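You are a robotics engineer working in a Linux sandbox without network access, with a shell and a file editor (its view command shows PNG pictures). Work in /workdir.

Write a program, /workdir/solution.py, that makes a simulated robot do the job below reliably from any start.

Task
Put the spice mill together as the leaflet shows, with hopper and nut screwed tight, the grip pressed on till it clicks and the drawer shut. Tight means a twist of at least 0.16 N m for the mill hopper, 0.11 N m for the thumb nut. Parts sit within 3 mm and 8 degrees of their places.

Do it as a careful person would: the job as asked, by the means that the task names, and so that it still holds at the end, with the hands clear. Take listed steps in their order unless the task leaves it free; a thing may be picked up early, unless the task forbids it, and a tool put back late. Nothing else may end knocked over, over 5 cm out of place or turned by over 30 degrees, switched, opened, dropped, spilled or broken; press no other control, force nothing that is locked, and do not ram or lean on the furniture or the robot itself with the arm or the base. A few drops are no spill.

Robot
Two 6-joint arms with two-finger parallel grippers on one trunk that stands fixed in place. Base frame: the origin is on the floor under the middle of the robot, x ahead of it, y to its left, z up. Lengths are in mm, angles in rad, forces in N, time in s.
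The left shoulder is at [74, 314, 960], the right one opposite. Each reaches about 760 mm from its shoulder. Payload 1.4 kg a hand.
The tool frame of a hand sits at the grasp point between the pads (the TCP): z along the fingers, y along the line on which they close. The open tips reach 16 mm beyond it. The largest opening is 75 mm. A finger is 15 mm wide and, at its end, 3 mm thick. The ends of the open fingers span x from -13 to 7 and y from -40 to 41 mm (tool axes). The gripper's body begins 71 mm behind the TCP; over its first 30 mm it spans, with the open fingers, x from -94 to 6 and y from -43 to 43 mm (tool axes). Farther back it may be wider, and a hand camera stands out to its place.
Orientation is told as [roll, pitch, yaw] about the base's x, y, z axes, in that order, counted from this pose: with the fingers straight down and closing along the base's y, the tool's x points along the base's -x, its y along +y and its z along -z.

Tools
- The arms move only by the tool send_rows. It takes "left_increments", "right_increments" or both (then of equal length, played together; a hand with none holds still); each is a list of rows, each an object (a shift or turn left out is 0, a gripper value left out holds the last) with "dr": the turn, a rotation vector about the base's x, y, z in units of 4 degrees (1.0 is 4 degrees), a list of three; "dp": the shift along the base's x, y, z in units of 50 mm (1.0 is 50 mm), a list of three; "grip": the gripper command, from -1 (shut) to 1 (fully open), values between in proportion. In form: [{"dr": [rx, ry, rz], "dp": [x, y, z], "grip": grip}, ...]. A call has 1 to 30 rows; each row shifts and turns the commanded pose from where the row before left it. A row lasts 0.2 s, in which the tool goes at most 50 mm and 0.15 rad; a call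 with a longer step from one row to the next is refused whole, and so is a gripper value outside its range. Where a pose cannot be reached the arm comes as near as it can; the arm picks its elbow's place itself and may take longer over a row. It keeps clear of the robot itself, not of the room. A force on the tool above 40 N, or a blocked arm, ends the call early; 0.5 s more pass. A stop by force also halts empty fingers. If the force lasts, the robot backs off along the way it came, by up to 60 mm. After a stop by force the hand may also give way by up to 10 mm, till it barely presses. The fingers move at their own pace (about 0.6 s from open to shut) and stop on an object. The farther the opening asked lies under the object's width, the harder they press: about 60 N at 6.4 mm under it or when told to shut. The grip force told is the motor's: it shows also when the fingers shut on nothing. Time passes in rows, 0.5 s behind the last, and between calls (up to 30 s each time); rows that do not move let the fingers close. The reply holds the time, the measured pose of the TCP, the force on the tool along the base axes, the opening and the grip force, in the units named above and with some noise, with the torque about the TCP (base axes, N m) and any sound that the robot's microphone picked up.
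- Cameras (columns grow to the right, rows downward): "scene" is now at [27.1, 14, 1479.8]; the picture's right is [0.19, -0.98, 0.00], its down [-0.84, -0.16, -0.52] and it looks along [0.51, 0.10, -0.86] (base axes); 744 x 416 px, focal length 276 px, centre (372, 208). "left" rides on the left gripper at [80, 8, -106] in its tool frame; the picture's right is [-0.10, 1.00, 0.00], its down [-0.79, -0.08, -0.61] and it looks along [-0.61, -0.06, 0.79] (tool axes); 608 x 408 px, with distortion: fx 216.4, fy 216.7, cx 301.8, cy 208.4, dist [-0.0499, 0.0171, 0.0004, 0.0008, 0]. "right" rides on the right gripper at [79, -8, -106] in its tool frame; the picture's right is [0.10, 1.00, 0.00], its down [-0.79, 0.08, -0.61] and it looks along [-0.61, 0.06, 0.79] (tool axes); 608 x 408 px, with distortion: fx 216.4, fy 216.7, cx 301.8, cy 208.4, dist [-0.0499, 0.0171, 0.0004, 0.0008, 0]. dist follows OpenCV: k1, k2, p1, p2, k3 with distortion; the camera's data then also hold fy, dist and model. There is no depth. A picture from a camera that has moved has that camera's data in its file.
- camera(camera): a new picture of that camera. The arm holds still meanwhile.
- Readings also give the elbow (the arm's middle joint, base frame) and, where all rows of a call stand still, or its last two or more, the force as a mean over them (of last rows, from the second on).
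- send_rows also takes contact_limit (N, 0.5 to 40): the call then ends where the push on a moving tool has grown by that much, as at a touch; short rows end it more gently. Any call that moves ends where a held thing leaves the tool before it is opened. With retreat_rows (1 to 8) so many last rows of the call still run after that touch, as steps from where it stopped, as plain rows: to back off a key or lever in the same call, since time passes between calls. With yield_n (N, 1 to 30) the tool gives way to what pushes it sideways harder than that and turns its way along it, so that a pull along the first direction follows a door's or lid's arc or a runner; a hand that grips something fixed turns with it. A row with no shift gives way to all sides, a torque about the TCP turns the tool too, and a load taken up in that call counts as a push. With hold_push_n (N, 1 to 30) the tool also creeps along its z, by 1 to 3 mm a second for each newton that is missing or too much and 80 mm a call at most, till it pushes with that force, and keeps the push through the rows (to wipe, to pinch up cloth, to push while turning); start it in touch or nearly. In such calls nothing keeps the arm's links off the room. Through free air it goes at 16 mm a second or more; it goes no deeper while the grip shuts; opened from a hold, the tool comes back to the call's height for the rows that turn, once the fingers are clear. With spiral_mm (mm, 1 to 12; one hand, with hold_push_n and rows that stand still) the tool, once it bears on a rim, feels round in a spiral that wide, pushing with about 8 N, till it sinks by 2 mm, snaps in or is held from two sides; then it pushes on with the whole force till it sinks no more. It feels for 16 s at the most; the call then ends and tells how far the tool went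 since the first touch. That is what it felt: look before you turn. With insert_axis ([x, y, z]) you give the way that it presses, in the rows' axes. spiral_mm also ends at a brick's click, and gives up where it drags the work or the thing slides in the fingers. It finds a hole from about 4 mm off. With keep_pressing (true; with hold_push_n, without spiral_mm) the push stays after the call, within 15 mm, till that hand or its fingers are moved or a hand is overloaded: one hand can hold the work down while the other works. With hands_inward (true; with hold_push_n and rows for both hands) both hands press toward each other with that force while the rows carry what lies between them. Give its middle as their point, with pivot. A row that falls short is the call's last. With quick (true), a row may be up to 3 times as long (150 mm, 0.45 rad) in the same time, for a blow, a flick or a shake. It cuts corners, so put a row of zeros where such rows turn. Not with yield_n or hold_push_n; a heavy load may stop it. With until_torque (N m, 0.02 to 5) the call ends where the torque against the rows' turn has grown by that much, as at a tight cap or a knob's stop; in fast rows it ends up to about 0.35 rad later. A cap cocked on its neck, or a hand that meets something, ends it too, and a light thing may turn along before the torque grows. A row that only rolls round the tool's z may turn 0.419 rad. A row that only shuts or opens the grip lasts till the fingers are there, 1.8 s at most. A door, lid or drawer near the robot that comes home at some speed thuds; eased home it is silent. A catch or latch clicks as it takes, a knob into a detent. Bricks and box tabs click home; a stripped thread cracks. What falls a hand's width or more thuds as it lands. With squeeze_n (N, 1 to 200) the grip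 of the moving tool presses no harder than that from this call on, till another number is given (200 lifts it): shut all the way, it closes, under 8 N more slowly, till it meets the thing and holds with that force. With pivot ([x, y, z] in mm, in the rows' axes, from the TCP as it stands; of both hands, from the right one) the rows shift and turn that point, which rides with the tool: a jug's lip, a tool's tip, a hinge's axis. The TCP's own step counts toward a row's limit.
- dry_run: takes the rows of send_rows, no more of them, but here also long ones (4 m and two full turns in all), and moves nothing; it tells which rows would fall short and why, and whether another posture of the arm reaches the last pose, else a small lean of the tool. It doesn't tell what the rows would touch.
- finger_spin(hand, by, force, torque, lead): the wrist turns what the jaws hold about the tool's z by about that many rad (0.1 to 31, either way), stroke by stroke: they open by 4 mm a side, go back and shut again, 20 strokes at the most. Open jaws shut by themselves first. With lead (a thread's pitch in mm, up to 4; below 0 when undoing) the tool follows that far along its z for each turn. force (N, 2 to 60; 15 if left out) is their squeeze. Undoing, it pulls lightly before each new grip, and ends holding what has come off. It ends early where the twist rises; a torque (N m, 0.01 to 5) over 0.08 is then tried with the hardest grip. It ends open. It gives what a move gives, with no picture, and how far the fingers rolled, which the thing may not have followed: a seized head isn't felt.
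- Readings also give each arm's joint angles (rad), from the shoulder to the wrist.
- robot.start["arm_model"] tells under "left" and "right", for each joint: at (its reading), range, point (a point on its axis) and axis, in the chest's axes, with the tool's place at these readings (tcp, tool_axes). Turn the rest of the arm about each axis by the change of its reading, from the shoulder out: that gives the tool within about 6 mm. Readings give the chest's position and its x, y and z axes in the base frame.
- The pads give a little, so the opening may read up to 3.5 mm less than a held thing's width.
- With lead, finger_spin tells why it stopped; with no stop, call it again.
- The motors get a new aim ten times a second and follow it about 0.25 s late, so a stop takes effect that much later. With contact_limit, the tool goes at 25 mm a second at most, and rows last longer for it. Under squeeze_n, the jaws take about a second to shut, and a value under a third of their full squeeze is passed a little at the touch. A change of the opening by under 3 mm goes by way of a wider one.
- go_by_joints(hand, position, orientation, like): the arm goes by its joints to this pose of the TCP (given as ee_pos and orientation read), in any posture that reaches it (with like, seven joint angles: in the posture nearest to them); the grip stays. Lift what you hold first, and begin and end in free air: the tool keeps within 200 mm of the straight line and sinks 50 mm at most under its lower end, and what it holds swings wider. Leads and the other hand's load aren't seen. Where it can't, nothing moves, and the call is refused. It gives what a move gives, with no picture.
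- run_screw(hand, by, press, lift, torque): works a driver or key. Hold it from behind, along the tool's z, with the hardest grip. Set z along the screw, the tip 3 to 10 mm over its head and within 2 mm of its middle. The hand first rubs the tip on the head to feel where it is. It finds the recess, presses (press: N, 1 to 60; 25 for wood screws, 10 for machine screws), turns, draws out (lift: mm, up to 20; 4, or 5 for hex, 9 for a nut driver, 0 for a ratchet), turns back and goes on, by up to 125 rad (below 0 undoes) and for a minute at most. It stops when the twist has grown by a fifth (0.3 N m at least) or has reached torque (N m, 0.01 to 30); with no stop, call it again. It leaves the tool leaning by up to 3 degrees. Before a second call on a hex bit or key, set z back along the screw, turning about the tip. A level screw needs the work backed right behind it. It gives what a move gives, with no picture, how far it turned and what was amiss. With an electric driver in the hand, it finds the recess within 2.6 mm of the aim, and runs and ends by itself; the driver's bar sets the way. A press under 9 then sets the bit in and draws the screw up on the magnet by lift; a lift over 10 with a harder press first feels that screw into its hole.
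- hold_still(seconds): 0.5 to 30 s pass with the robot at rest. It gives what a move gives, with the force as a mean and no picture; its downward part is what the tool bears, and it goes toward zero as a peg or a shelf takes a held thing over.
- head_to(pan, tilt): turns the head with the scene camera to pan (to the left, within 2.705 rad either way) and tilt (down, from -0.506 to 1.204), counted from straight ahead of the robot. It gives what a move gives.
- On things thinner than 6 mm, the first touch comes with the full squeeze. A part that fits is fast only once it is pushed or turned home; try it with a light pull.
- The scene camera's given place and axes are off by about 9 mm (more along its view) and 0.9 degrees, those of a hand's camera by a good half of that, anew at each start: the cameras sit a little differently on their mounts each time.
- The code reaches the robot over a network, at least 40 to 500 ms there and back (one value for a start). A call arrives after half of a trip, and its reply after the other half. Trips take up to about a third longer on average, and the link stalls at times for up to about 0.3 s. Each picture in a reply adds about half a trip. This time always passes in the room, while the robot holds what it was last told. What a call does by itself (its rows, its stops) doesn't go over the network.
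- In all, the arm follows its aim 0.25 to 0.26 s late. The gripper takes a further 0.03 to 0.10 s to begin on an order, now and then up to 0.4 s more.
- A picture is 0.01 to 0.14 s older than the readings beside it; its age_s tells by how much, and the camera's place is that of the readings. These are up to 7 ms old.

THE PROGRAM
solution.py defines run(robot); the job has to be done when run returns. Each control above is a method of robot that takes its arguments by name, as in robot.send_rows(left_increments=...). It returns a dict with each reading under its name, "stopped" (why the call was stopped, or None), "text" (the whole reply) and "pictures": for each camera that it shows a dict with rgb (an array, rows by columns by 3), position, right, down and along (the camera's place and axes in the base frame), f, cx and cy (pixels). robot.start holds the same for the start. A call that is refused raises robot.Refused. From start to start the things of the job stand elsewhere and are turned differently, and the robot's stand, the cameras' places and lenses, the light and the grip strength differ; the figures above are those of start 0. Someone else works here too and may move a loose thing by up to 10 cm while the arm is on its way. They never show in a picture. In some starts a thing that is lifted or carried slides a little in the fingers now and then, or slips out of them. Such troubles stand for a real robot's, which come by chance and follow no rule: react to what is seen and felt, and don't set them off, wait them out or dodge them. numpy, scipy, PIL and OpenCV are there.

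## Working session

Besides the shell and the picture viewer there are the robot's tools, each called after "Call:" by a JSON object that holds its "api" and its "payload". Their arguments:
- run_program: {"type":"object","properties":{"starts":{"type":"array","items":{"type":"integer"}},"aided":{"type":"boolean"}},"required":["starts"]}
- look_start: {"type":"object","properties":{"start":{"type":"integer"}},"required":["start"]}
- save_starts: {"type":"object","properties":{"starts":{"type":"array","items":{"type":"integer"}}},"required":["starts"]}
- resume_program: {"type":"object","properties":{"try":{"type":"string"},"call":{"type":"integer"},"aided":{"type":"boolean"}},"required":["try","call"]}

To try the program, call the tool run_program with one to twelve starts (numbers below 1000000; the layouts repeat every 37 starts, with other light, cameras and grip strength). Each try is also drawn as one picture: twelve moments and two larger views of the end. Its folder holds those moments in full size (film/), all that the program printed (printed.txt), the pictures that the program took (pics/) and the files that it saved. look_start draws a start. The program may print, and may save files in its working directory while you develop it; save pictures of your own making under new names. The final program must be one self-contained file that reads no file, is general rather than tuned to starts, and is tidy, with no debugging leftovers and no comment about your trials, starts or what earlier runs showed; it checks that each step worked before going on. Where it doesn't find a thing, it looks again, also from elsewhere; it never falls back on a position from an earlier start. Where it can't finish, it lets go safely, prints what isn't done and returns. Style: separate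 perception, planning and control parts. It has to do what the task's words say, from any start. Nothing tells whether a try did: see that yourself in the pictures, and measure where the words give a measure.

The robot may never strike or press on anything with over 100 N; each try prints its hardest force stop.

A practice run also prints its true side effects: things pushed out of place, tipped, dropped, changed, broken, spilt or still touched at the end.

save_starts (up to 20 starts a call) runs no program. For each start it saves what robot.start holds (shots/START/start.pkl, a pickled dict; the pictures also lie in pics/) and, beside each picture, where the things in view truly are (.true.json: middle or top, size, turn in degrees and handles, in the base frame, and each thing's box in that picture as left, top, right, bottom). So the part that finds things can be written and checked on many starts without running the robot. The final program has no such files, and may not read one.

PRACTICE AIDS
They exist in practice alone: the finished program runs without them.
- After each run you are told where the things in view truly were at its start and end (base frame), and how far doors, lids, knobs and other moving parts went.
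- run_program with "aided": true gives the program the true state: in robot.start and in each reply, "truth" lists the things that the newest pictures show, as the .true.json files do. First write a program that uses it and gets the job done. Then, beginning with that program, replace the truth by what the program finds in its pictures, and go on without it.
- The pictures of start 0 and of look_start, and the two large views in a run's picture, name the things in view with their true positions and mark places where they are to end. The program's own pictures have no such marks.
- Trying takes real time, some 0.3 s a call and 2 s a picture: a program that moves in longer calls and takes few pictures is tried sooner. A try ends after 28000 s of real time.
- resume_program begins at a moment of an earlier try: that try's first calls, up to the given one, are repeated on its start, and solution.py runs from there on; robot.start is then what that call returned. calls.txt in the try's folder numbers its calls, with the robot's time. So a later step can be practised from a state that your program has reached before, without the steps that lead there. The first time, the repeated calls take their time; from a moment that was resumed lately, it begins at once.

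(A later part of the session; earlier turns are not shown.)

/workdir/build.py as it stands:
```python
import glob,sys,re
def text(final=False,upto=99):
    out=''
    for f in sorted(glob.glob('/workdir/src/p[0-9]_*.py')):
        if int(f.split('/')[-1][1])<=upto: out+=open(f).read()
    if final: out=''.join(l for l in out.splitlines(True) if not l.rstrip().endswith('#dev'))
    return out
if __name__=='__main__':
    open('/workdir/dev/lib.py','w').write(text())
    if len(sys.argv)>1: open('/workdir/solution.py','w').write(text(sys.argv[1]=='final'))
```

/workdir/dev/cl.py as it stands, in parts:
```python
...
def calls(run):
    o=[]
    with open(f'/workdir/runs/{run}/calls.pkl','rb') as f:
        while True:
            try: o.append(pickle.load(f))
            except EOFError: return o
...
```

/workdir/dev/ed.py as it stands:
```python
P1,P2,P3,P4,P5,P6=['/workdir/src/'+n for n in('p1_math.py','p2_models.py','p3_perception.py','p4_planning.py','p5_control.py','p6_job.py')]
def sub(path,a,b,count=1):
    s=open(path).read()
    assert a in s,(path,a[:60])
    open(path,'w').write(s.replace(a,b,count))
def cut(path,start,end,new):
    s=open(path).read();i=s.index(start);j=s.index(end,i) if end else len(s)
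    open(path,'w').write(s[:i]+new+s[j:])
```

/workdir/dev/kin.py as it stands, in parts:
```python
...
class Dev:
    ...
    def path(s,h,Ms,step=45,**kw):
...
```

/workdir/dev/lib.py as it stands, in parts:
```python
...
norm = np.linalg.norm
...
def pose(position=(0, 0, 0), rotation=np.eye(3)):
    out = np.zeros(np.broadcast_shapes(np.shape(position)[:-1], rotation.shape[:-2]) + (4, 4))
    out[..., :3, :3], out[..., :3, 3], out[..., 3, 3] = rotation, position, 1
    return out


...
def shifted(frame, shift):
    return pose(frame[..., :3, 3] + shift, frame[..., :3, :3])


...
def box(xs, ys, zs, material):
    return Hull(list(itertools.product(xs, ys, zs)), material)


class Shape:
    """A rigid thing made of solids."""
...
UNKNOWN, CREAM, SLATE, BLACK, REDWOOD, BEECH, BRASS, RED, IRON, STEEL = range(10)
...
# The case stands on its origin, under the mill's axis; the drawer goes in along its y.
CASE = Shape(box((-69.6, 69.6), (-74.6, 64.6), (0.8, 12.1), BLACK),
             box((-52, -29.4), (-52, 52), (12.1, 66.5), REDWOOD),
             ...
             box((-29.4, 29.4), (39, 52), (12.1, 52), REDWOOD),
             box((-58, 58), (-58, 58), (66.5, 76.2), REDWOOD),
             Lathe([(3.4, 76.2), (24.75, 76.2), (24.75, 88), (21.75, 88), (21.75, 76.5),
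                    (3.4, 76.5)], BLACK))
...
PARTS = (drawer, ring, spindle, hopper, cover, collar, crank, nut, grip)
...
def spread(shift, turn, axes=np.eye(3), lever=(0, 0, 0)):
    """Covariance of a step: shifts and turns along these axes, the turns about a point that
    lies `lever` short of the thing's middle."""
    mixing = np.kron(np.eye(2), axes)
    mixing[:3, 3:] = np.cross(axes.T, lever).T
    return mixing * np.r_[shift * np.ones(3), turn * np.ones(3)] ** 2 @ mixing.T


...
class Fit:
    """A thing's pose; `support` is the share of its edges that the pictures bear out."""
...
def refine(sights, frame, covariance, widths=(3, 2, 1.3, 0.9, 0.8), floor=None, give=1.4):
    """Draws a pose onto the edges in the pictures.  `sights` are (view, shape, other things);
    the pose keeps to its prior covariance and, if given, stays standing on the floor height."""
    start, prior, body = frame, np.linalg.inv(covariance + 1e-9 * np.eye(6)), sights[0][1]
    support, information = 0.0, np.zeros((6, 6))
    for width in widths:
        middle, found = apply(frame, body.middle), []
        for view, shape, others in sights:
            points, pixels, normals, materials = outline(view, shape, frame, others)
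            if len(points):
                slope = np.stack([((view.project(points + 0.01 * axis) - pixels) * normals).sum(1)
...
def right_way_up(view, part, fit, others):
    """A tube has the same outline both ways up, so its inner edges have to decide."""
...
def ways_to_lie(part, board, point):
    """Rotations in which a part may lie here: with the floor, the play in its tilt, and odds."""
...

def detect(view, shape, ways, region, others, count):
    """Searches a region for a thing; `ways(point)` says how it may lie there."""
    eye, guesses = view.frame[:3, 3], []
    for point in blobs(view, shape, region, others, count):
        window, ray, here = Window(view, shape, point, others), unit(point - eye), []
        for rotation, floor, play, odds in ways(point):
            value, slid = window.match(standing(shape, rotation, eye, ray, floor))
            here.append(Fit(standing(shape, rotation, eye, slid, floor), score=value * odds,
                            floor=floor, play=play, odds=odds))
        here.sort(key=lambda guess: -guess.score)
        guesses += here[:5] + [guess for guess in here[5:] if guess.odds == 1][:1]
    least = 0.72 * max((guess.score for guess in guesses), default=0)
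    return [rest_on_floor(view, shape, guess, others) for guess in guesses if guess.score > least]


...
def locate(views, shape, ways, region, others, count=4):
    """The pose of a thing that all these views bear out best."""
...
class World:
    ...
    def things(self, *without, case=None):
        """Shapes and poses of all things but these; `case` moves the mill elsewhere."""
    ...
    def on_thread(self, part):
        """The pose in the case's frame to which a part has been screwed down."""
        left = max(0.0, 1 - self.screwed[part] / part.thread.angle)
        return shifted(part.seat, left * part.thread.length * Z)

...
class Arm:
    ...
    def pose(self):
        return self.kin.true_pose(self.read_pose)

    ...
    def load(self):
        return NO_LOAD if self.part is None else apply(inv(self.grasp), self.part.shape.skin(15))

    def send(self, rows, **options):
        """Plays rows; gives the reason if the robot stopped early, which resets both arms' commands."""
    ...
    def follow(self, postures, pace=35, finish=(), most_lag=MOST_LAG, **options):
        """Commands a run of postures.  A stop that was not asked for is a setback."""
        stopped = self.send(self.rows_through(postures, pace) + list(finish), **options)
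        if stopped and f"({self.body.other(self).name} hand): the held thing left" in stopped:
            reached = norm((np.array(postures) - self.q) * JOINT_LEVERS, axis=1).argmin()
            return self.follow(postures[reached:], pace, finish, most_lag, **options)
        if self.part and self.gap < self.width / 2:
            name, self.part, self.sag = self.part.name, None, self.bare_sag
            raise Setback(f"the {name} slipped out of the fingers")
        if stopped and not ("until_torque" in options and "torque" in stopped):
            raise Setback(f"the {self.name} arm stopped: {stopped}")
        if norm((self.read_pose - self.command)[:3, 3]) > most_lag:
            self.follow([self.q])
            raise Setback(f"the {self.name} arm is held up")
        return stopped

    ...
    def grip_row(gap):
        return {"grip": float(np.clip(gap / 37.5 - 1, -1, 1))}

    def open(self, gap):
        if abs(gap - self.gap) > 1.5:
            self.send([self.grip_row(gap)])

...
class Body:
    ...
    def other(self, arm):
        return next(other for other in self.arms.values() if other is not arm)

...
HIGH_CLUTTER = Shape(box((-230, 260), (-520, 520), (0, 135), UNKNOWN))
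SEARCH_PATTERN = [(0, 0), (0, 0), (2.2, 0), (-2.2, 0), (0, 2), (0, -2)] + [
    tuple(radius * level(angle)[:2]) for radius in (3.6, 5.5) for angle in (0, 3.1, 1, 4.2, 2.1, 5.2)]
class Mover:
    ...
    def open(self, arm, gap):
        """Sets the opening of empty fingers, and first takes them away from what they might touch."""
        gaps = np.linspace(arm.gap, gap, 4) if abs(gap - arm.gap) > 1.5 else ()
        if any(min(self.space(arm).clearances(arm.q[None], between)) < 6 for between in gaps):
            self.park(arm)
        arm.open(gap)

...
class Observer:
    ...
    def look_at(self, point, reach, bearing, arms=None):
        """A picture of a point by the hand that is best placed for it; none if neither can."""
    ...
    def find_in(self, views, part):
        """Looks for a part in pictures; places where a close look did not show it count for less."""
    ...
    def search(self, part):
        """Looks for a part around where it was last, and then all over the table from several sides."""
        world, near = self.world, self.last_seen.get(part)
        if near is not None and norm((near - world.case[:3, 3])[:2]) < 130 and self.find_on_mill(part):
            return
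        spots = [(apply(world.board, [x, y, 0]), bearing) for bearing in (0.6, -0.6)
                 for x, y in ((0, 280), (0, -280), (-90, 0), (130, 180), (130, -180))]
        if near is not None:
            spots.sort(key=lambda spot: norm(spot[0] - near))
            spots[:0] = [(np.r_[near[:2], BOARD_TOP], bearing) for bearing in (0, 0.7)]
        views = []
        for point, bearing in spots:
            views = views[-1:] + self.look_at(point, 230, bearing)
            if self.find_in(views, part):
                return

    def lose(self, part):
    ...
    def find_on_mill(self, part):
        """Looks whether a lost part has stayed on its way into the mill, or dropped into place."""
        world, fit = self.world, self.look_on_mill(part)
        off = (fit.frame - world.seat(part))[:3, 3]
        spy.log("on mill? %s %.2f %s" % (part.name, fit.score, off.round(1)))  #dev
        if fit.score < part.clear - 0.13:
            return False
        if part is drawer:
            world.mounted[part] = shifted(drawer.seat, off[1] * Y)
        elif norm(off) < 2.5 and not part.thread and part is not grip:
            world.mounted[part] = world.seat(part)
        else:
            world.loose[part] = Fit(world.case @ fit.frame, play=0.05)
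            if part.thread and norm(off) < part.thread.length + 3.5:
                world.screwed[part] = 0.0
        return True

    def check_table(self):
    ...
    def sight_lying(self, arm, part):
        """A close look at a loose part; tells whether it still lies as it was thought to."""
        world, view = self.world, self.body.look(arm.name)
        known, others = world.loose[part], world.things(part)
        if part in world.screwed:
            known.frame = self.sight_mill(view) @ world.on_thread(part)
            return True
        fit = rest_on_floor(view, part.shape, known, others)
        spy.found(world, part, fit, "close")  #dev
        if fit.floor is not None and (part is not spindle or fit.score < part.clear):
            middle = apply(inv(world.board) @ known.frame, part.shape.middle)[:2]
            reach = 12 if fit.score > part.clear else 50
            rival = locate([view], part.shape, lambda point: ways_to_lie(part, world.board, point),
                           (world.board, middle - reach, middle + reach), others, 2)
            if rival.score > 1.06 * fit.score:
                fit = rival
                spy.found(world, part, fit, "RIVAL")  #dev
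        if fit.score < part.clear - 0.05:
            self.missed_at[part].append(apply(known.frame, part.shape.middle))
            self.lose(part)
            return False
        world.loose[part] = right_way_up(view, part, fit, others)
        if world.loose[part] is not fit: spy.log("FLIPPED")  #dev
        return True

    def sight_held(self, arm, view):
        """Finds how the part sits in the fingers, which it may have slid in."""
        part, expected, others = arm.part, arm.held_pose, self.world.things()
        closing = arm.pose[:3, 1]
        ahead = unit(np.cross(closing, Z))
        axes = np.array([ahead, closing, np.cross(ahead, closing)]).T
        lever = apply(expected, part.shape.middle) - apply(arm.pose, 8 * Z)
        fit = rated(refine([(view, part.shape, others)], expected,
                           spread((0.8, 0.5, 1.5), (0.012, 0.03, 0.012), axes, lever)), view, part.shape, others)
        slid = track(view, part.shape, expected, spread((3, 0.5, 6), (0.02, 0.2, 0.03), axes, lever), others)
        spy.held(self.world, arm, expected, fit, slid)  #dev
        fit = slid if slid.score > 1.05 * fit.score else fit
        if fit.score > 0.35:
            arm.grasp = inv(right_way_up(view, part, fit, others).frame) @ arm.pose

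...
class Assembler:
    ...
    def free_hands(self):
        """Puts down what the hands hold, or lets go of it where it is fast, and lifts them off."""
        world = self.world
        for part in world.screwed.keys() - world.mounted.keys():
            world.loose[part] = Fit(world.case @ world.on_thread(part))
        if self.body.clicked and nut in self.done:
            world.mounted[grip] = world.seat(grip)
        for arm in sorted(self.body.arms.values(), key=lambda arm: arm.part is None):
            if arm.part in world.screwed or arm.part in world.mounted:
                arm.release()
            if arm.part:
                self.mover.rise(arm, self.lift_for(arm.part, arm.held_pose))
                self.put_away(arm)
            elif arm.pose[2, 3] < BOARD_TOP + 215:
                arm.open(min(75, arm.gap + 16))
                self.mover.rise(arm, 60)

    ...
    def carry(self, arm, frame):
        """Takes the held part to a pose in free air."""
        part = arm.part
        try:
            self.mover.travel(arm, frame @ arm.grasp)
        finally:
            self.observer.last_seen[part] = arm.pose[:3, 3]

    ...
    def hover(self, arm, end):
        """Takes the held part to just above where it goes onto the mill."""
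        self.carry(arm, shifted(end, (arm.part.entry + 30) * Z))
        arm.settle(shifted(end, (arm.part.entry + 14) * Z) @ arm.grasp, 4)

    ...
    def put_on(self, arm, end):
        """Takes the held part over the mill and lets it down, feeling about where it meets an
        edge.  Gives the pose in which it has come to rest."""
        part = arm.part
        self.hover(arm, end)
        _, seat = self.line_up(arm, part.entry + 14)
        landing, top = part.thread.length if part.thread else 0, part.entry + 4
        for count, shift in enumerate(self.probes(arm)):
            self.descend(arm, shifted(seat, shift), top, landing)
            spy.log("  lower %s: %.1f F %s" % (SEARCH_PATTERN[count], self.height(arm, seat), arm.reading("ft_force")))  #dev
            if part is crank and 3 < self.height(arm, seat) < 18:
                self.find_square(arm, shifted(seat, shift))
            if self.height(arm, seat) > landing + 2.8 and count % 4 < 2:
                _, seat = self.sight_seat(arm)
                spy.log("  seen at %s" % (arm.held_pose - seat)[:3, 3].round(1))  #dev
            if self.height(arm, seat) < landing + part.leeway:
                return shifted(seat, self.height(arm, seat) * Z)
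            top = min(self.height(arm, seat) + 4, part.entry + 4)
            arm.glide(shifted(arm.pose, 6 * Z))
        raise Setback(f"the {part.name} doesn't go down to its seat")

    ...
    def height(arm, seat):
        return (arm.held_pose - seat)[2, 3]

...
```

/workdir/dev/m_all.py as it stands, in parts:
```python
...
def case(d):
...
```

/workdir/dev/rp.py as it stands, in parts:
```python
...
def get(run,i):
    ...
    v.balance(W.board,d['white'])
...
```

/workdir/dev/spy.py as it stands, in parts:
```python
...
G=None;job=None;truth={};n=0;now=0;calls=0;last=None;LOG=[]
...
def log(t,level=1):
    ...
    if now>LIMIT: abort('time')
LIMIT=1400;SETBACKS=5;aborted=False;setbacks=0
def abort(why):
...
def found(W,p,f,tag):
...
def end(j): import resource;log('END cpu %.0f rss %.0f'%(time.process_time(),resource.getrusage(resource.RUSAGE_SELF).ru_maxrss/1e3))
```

```bash
cd /workdir && for s in 229 247 241; do echo == $s; grep -v '^[23]' runs/035_start$s/log.txt | grep -B5 -A7 "SETBACK" | cut -c3-190; done; grep -v '^[23]' runs/035_start247/log.txt | grep -E "SWING|swung|crank seen" | cut -c3-150
```

```text
== 229
 586s c305 #53 MOVE thumb nut right ASIDE hold (0, 0, 10) pitch 8>30 gap 41 cost 6.3 to [ 335. -208.  752.]
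 592s c308 #54 close thumb nut 0.73 (0.68) at [ 334. -302.  754.] tilt 29 |true err [-4.  -0.7  3.6] tilt 0
 592s c308 #54 RIVAL thumb nut 0.86 (0.84) at [ 336. -302.  751.] tilt 0 |true err [-2.4 -1.2  0.5] tilt 0
 596s c310 #55 MOVE thumb nut right ASIDE hold (0, 0, 10) pitch 30>30 gap 41 cost 6.3 to [ 335. -208.  752.]
 601s c312 #56 close thumb nut 0.84 (0.86) at [ 336. -300.  751.] tilt 0 |true err [-2.7  0.8  1.3] tilt 0
 606s c316 #56 SETBACK the fingers met something on their way down
 613s c320 #57 MOVE thumb nut right ASIDE hold (0, 0, 10) pitch 30>30 gap 41 cost 6.3 to [ 335. -208.  752.]
 619s c323 #58 close thumb nut 0.83 (0.85) at [ 335. -300.  751.] tilt 0 |true err [-3.4  0.7  1.3] tilt 0
 624s c327 #58 picked gap 22.8 miss [-0.8  0.2 -0.3]
 628s c330 #59 held 0.86 [-0.2 -0.2  1.2] [ 0.   0.8 -0. ]; wide 0.86 [-1.  -0.4  1.6] [0.9 1.4 0.2] |true err [-0.3  1.5  2.1] tilt 0 own tilt 1.4
 638s c336 #60 MOVE thumb nut left mount hold (0, 0, 10) pitch 30>30 gap 41 cost 2.2 to [477.  31. 922.]
 648s c340 #61 close thumb nut 0.88 (0.86) at [ 340. -212.  766.] tilt 0 |true err [ 0.6 -5.3  3.9] tilt 0
 653s c344 #61 picked gap 22.0 miss [-0.4  0.9  0.7]
== 247
 923s c479 #59   felt [0.1, 0.09, 0.17]
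 941s c498 #59 TIGHT 6.50 turns [0.08, 0.07, 0.09, 0.12, 0.08, 0.08, 0.12, 0.12, 0.18, 0.23, 0.2, 0.14, 0.14, 0.16, 0.23, 0.35]
 943s c499 #59 STOP stopped in row 3 (right hand): the held thing left the tool; the commanded pose is now the measured one heard None
 950s c506 #59 TIGHT 6.52 turns [0.16, 0.26]
 953s c508 #59 STOP stopped in row 3 (right hand): the held thing left the tool; the commanded pose is now the measured one heard None
 953s c508 #59 SETBACK the right arm stopped: stopped in row 3 (right hand): the held thing left the tool; the commanded pose is now the measured one
 967s c515 #60 MOVE thumb nut left mount hold (0, 0, 10) pitch 60>60 gap 41 cost 3.5 to [584.   5. 922.]
 974s c518 #61 mill 0.71 [1.2 2.3 3. ] [0.13 0.07 0.24]
 979s c522 #61 picked gap 22.1 miss [-1.3 -1.2  0.1]
 984s c525 #62 mill 0.78 [-2.6 -1.2  2.2] [-0.08 -0.03  0.09]
 984s c525 #62 crank seen 0.32 (0.58) turn -23.1 pin [ 64.1 -27.3 150.8] |true -35
 990s c531 #62 strokes -0.84 0.84
 992s c532 #62   stroke 6.53 h 0.2 M -0.03 STOP
== 241
 566s c279 #49 crank seen 0.52 (0.62) turn -5.9 pin [ 70.4  -6.  149.6] |true -6
 574s c282 #50 MOVE thumb nut left mount hold (0, 0, 10) pitch 30>30 gap 41 cost 1.7 to [406. 173. 922.]
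 582s c286 #51 close thumb nut 0.87 (0.84) at [ 299. -113.  766.] tilt 0 |true err [-1.2 -9.7  3.6] tilt 0
 589s c292 #51 picked gap 22.8 miss [2.  0.2 2. ]
 594s c294 #51 STOP stopped in row 10 (left hand): the held thing left the tool; the commanded pose is now the measured one heard thud
 594s c294 #51 SETBACK the thumb nut slipped out of the fingers
 604s c299 #53 mill 0.75 [-0.3 -0.2  1.3] [-0.03  0.19 -0.09]
 604s c299 #53 on mill? thumb nut 0.11 [-0.3 -1.4 -3.2]
 607s c301 #54 find thumb nut 0.83 (0.81) at [400. -12. 762.] tilt 0 |true err [ 0.7 -6.   0.1] tilt 0
 607s c301 #54 MOVE thumb nut left mount hold (0, 0, 10) pitch 30>30 gap 41 cost 1.7 to [406. 173. 922.]
 612s c305 #55 close thumb nut 0.83 (0.78) at [402. -14. 764.] tilt 0 |true err [ 2.  -7.9  1.8] tilt 0
 618s c309 #55 picked gap 22.8 miss [-0.3 -0.1  1.5]
 624s c314 #56 held 0.83 [-0.4 -0.   1.4] [ 0.  -0.6 -0. ]; wide 0.83 [-1.9  0.   2.2] [ 0.  -0.4 -2.2] |true err [ 3.5 -3.5  0.2] tilt 0 own tilt 0.7
 599s c313 #55 crank seen 0.43 (0.76) turn -24.3 pin [ 63.8 -28.5 150.3] |true -24
 636s c338 #59 crank seen 0.42 (0.75) turn -23.5 pin [ 63.9 -28.  150.7] |true -24
 984s c525 #62 crank seen 0.32 (0.58) turn -23.1 pin [ 64.1 -27.3 150.8] |true -35
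1044s c570 #65 crank seen 0.37 (0.68) turn -27.6 pin [ 62.2 -32.  156.3] |true -28
1050s c575 #66 crank seen 0.11 (0.43) turn -25.0 pin [ 63.6 -29.3 156.2] |true -28
1053s c576 #66 swung to -18.6
1053s c577 #67 crank seen 0.12 (0.42) turn -17.2 pin [ 66.7 -21.1 156.7] |true -20
1055s c578 #67 swung to -14.6
1055s c579 #68 crank seen 0.11 (0.40) turn -13.1 pin [ 68.  -16.3 156.8] |true -16
1059s c581 #68 SWING right p45 from -15
1064s c585 #69 crank seen 0.46 (0.64) turn -15.6 pin [ 68.2 -18.8 154.7] |true -16
1070s c590 #70 crank seen 0.49 (0.65) turn -16.4 pin [ 66.8 -19.9 156. ] |true -17
1073s c591 #70 swung to -0.2
1073s c592 #71 crank seen 0.50 (0.68) turn -1.8 pin [ 69.6  -2.1 156.3] |true -1
1075s c593 #71 swung to -0.3
1075s c594 #72 crank seen 0.49 (0.68) turn 0.2 pin [ 69.6   0.2 156.8] |true 0
```

```bash
cd /workdir && python3 - <<'E'
import sys; sys.path.insert(0,'dev')
from ed import *
# close look with a loose floor
sub(P3,'''    the pose keeps to its prior covariance and, if given, stays standing on the floor height."""''','''    the pose keeps to its prior covariance and, if given, within about `give` of the floor height."""''')
sub(P3,'''def detect(view, shape, ways, region, others, count):''','''def sharpened(view, shape, fit, others):
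    """From close by a thing's size tells its range, and the camera's height needn't be trusted."""
    prior = spread(8, (fit.play, fit.play, 0.2))
    return replace(fit, frame=refine([(view, shape, others)], fit.frame, prior, (1.3, 0.9, 0.8), fit.floor, 4).frame)


def detect(view, shape, ways, region, others, count):''')
sub(P6,'''        world.loose[part] = right_way_up(view, part, fit, others)
        if world.loose[part] is not fit: spy.log("FLIPPED")  #dev
''','''        fit = sharpened(view, part.shape, fit, others)
        world.loose[part] = right_way_up(view, part, fit, others)
        if world.loose[part] is not fit: spy.log("FLIPPED")  #dev
''')
sub(P6,'''spread((0.8, 0.5, 1.5), (0.012, 0.03, 0.012), axes, lever))''','''spread((2.5, 0.5, 3), (0.012, 0.03, 0.012), axes, lever))''')
sub(P6,'''[(0, 0), (0, 0), (2.2, 0), (-2.2, 0), (0, 2), (0, -2)]''','''[(0, 0), (0, 0), (-2.2, 0), (2.2, 0), (0, 2), (0, -2)]''')
sub(P6,'''            if self.height(arm, seat) > landing + 2.8 and count % 4 < 2:''','''            if part is nut or (self.height(arm, seat) > landing + 2.8 and count % 4 < 2):''')
sub(P6,'''        edge.  Gives the pose in which it has come to rest."""''','''        edge.  Gives the pose in which it has come to rest.  The nut sinks so little that it takes
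        a picture to tell."""''')
# recovery of threaded parts
sub(P6,'''            world.loose[part] = Fit(world.case @ world.on_thread(part))
''','''            world.loose.pop(part, None)
            self.observer.last_seen[part] = world.case[:3, 3]
''')
sub(P6,'''        if fit.score < part.clear - 0.13:
            return False
        if part is drawer:''','''        turned = world.screwed.pop(part, 0.0)
        if fit.score < part.clear - 0.13:
            return False
        if part is drawer:''')
sub(P6,'''            if part.thread and norm(off) < part.thread.length + 3.5:
                world.screwed[part] = 0.0
        return True
''','''            if part.thread and (turned > 2 * np.pi or norm(off) < part.thread.length + 3.5):
                world.screwed[part] = turned
        return True

    def find_on_case(self, part):
        """Looks whether a lost part has fallen onto the top of the case."""
        world = self.world
        top = shifted(world.case, CASE_TOP.high[2] * Z)
        ways = [(rotation, top[2, 3], play, odds)
                for rotation, _, play, odds in ways_to_lie(part, world.board, world.board[:3, 3])]
        views = [view for bearing in (0.7, -0.7) for view in self.look_at(top[:3, 3], 230, bearing)]
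        fit = locate(views, part.shape, lambda point: ways, (top, CASE_TOP.low[:2], CASE_TOP.high[:2]),
                     world.things(part))
        spy.found(world, part, fit, "on case?")  #dev
        if fit.score > part.clear + 0.05:
            world.loose[part] = fit
        return part in world.loose
''')
sub(P6,'''        if near is not None and norm((near - world.case[:3, 3])[:2]) < 130 and self.find_on_mill(part):
            return
''','''        by_mill = near is not None and norm((near - world.case[:3, 3])[:2]) < 130
        if by_mill and self.find_on_mill(part):
            return
''')
sub(P6,'''        for point, bearing in spots:
            views = views[-1:] + self.look_at(point, 230, bearing)
            if self.find_in(views, part):
                return
''','''        for count, (point, bearing) in enumerate(spots):
            views = views[-1:] + self.look_at(point, 230, bearing)
            if self.find_in(views, part) or (count == 5 and self.find_on_case(part)):
                return
''')
sub(P6,'''        by_mill = near is not None and norm((near - world.case[:3, 3])[:2]) < 130
        if by_mill and self.find_on_mill(part):
            return
''','''        if near is not None and norm((near - world.case[:3, 3])[:2]) < 130 and self.find_on_mill(part):
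            return
''')
sub(P2,'''CASE = Shape(box((-69.6''','''CASE_TOP = Shape(box((-58, 58), (-58, 58), (66.5, 76.2), REDWOOD))
CASE = Shape(box((-69.6''')
sub(P2,'''             box((-58, 58), (-58, 58), (66.5, 76.2), REDWOOD),
''','''             *CASE_TOP.solids,
''')
sub(P5,'''        if stopped and f"({self.body.other(self).name} hand): the held thing left" in stopped:''','''        if stopped and "the held thing left" in stopped and not (self.part and self.name + " hand" in stopped):''')
E
grep -n "on_thread\|screwed" src/*.py | cut -c1-170
```

```text
src/p4_planning.py:27:    `screwed` holds the angle by which each threaded part has been turned on."""
src/p4_planning.py:31:        self.loose, self.mounted, self.screwed = {}, {}, {}
src/p4_planning.py:61:    def on_thread(self, part):
src/p4_planning.py:62:        """The pose in the case's frame to which a part has been screwed down."""
src/p4_planning.py:63:        left = max(0.0, 1 - self.screwed[part] / part.thread.angle)
src/p6_job.py:223:        turned = world.screwed.pop(part, 0.0)
src/p6_job.py:233:                world.screwed[part] = turned
src/p6_job.py:310:        if part in world.screwed:
src/p6_job.py:311:            known.frame = self.sight_mill(view) @ world.on_thread(part)
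src/p6_job.py:439:        for part in world.screwed.keys() - world.mounted.keys():
src/p6_job.py:445:            if arm.part in world.screwed or arm.part in world.mounted:
src/p6_job.py:470:            if move.part in world.screwed:
src/p6_job.py:789:        world.screwed.setdefault(part, 0.0)
src/p6_job.py:796:        tight = Screwing(arm, start, rest[:3, 3], max(low, -2.0), min(high, 2.0), world.screwed).run()
src/p6_job.py:799:                del world.screwed[part]
```

```bash
cd /workdir && python3 build.py dev && python3 dev/names.py | grep -v "unused local"; cat > dev/t_top.py <<'E'
from rp import *
import sys,re
for r in sorted(glob.glob('/workdir/runs/035_*'))[int(sys.argv[1])::2][:4]:
    run=r.split('/')[-1];o=run;L=open(r+'/log.txt').read()
    for m in re.finditer(r'#(\d+) VERIFY (\w+)',L):
        v,W,d=get(run,int(m.group(1)));top=shifted(W.case,76.2*Z)
        nxt=[p for p in PARTS if p not in W.mounted][:1]+[nut,grip]
        o+=' |'
        for part in nxt:
            ways=[(R,top[2,3],play,odds) for R,_,play,odds in ways_to_lie(part,W.board,W.board[:3,3])]
            f=locate([v],part.shape,lambda p:ways,(top,CASE_TOP.low[:2],CASE_TOP.high[:2]),W.things(part))
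            o+=' %s %.2f'%(part.name[:3],f.score)
    print(o)
E
cd dev; (OMP_NUM_THREADS=1 python3 t_top.py 0 & OMP_NUM_THREADS=1 python3 t_top.py 1; wait)
```

```text
stored, never read set()
lines 2749 longest 119
035_start229 | spi 0.00 thu 0.26 gri 0.37 | hop 0.11 thu 0.22 gri 0.22 | col 0.13 thu 0.00 gri 0.00 | cra 0.00 thu 0.00 gri 0.00 | thu 0.00 thu 0.00 gri 0.07
035_start236 | spi 0.00 thu 0.28 gri 0.36 | hop 0.10 thu 0.22 gri 0.26 | col 0.17 thu 0.00 gri 0.00 | cra 0.00 thu 0.27 gri 0.48 | thu 0.00 thu 0.00 gri 0.15
035_start247 | spi 0.00 thu 0.23 gri 0.29 | hop 0.10 thu 0.28 gri 0.36 | col 0.30 thu 0.21 gri 0.23 | cra 0.00 thu 0.42 gri 0.45 | thu 0.00 thu 0.00 gri 0.00
035_start250 | spi 0.00 thu 0.21 gri 0.38 | hop 0.00 thu 0.22 gri 0.41 | col 0.13 thu 0.26 gri 0.35 | cra 0.00 thu 0.26 gri 0.00 | thu 0.00 thu 0.00 gri 0.00
035_start222 | spi 0.00 thu 0.20 gri 0.36 | hop 0.13 thu 0.19 gri 0.26 | col 0.30 thu 0.11 gri 0.18 | cra 0.00 thu 0.12 gri 0.14 | thu 0.17 thu 0.17 gri 0.15
035_start232 | spi 0.00 thu 0.27 gri 0.37 | hop 0.12 thu 0.19 gri 0.29 | col 0.00 thu 0.37 gri 0.00 | cra 0.29 thu 0.11 gri 0.23 | thu 0.17 thu 0.17 gri 0.21
035_start241 | spi 0.00 thu 0.16 gri 0.40 | hop 0.00 thu 0.25 gri 0.22 | col 0.08 thu 0.27 gri 0.26 | cra 0.00 thu 0.22 gri 0.00 | thu 0.20 thu 0.20 gri 0.28
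035_start248 | spi 0.00 thu 0.28 gri 0.36 | hop 0.11 thu 0.15 gri 0.24 | col 0.20 thu 0.06 gri 0.18 | cra 0.21 thu 0.08 gri 0.20 | thu 0.00 thu 0.00 gri 0.00
```

```bash
cd /workdir && python3 - <<'E'
import glob,re,pickle,numpy as np
np.set_printoptions(precision=0,suppress=True)
n=0
for r in sorted(glob.glob('runs/02[5-9]_*')+glob.glob('runs/03[0-5]_*')):
    try: L=open(r+'/log.txt').read().split('\n')
    except: continue
    n+=1
    C=[]
    try:
        f=open(r+'/calls.pkl','rb')
        while True: C.append(pickle.load(f))
    except Exception: pass
    for k,l in enumerate(L):
        if 'slipped' in l and 'SETBACK' in l:
            c=int(re.search(r' c(\d+) ',l).group(1));pk=[x for x in L[:k] if 'picked' in x][-1];mv=[x for x in L[:k] if 'MOVE' in x][-1]
            c0=int(re.search(r' c(\d+) ',pk).group(1));h=re.search(r' (left|right) ',mv).group(1)
            cal=[x for x in L if 'calibrated' in x][0];case=np.array(re.search(r'case \[(.*?)\]',cal).group(1).split(),float)
            a=[x for x in C if x['c']==c0];b=[x for x in C if x['c']==c]
            if not a or not b: continue
            a,b=a[0],b[0];p0,p1=a[h]['pose'][:3,3],b[h]['pose'][:3,3]
            print(r[5:],l.split('the ')[1][:8],'dt %.1f calls %d'%(b['t']-a['t'],c-c0),'moved',p1-p0,'from axis %.0f'%np.hypot(*(p1-case)[:2]),'of %.0f'%np.hypot(*(p0-case)[:2]))
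print(n)
E
```

```text
028_start75 cover sl dt 2.3 calls 2 moved [ 4. -2. 48.] from axis 338 of 341
028_start77 drawer s dt 4.6 calls 2 moved [-55.  71.  96.] from axis 177 of 146
028_start85 thumb nu dt 19.8 calls 12 moved [115.  53.  40.] from axis 146 of 168
028_start87 crank sl dt 1.4 calls 1 moved [ 2.  0. 44.] from axis 249 of 249
029_start122 ring bur dt 3.6 calls 2 moved [ 92. -10. 130.] from axis 395 of 365
029_start122 cover sl dt 1.4 calls 1 moved [ 2. -0. 45.] from axis 223 of 223
029_start128 crank sl dt 3.7 calls 2 moved [-7. 58. 89.] from axis 164 of 221
029_start136 drawer s dt 3.9 calls 2 moved [-56. 100. 127.] from axis 141 of 253
029_start143 crank sl dt 4.5 calls 2 moved [104. 170. 182.] from axis 47 of 246
033_start150 cover sl dt 2.9 calls 2 moved [19. 68. 34.] from axis 190 of 176
033_start160 ring bur dt 2.5 calls 2 moved [-0. -1. 45.] from axis 218 of 219
034_start204 cover sl dt 4.4 calls 3 moved [  66. -177.  147.] from axis 172 of 347
034_start205 cover sl dt 1.5 calls 1 moved [ 0.  3. 45.] from axis 209 of 208
034_start205 thumb nu dt 3.7 calls 4 moved [-17.  52.  33.] from axis 212 of 259
034_start209 drawer s dt 5.2 calls 2 moved [-58. 109. 101.] from axis 181 of 184
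034_start209 ring bur dt 2.4 calls 2 moved [ 1.  0. 44.] from axis 221 of 222
034_start215 cover sl dt 3.8 calls 2 moved [ 72. -90. 151.] from axis 87 of 168
035_start222 cover sl dt 3.4 calls 2 moved [  -4. -137.  126.] from axis 194 of 324
035_start241 thumb nu dt 4.5 calls 2 moved [143. 195. 197.] from axis 95 of 305
035_start254 hopper s dt 2.0 calls 1 moved [ 3.  1. 46.] from axis 334 of 334
61
```

```bash
cd /workdir && cat >> dev/spy.py <<'E'
FAULTS=['thumb nut','grip','collar','thumb nut','grip',None,None,None];injected=False;dice=None
def fault(j,arm,end):
    global injected,dice,victim
    if dice is None: dice=np.random.default_rng();victim=FAULTS[dice.integers(len(FAULTS))]
    if injected or arm.part.name!=victim: return
    injected=True;c=j.world.case[:3,3];T=end.copy()
    T[:2,3]=(c+G['unit']((arm.pose[:3,3]-c)*[1,1,0])*dice.uniform(25,60))[:2];T[2,3]=max(T[2,3]+arm.part.entry+30,752+225)
    j.carry(arm,T);arm.send([arm.grip_row(60)]);log('INJECTED DROP at %s'%(T[:3,3]-c).round())
    arm.part,arm.sag=None,arm.bare_sag
    raise G['Setback']('injected drop of the '+victim)
E
sed -i 's/^LIMIT=1400;SETBACKS=5/LIMIT=1500;SETBACKS=6/' dev/spy.py
python3 - <<'E'
import sys; sys.path.insert(0,'dev')
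from ed import *
sub(P6,'''        self.carry(arm, shifted(end, (arm.part.entry + 30) * Z))
''','''        spy.fault(self, arm, end)  #dev
        self.carry(arm, shifted(end, (arm.part.entry + 30) * Z))
''')
E
cat build.py; python3 build.py dev
```

```text
import glob,sys,re
def text(final=False,upto=99):
    out=''
    for f in sorted(glob.glob('/workdir/src/p[0-9]_*.py')):
        if int(f.split('/')[-1][1])<=upto: out+=open(f).read()
    if final: out=''.join(l for l in out.splitlines(True) if not l.rstrip().endswith('#dev'))
    return out
if __name__=='__main__':
    open('/workdir/dev/lib.py','w').write(text())
    if len(sys.argv)>1: open('/workdir/solution.py','w').write(text(sys.argv[1]=='final'))
```

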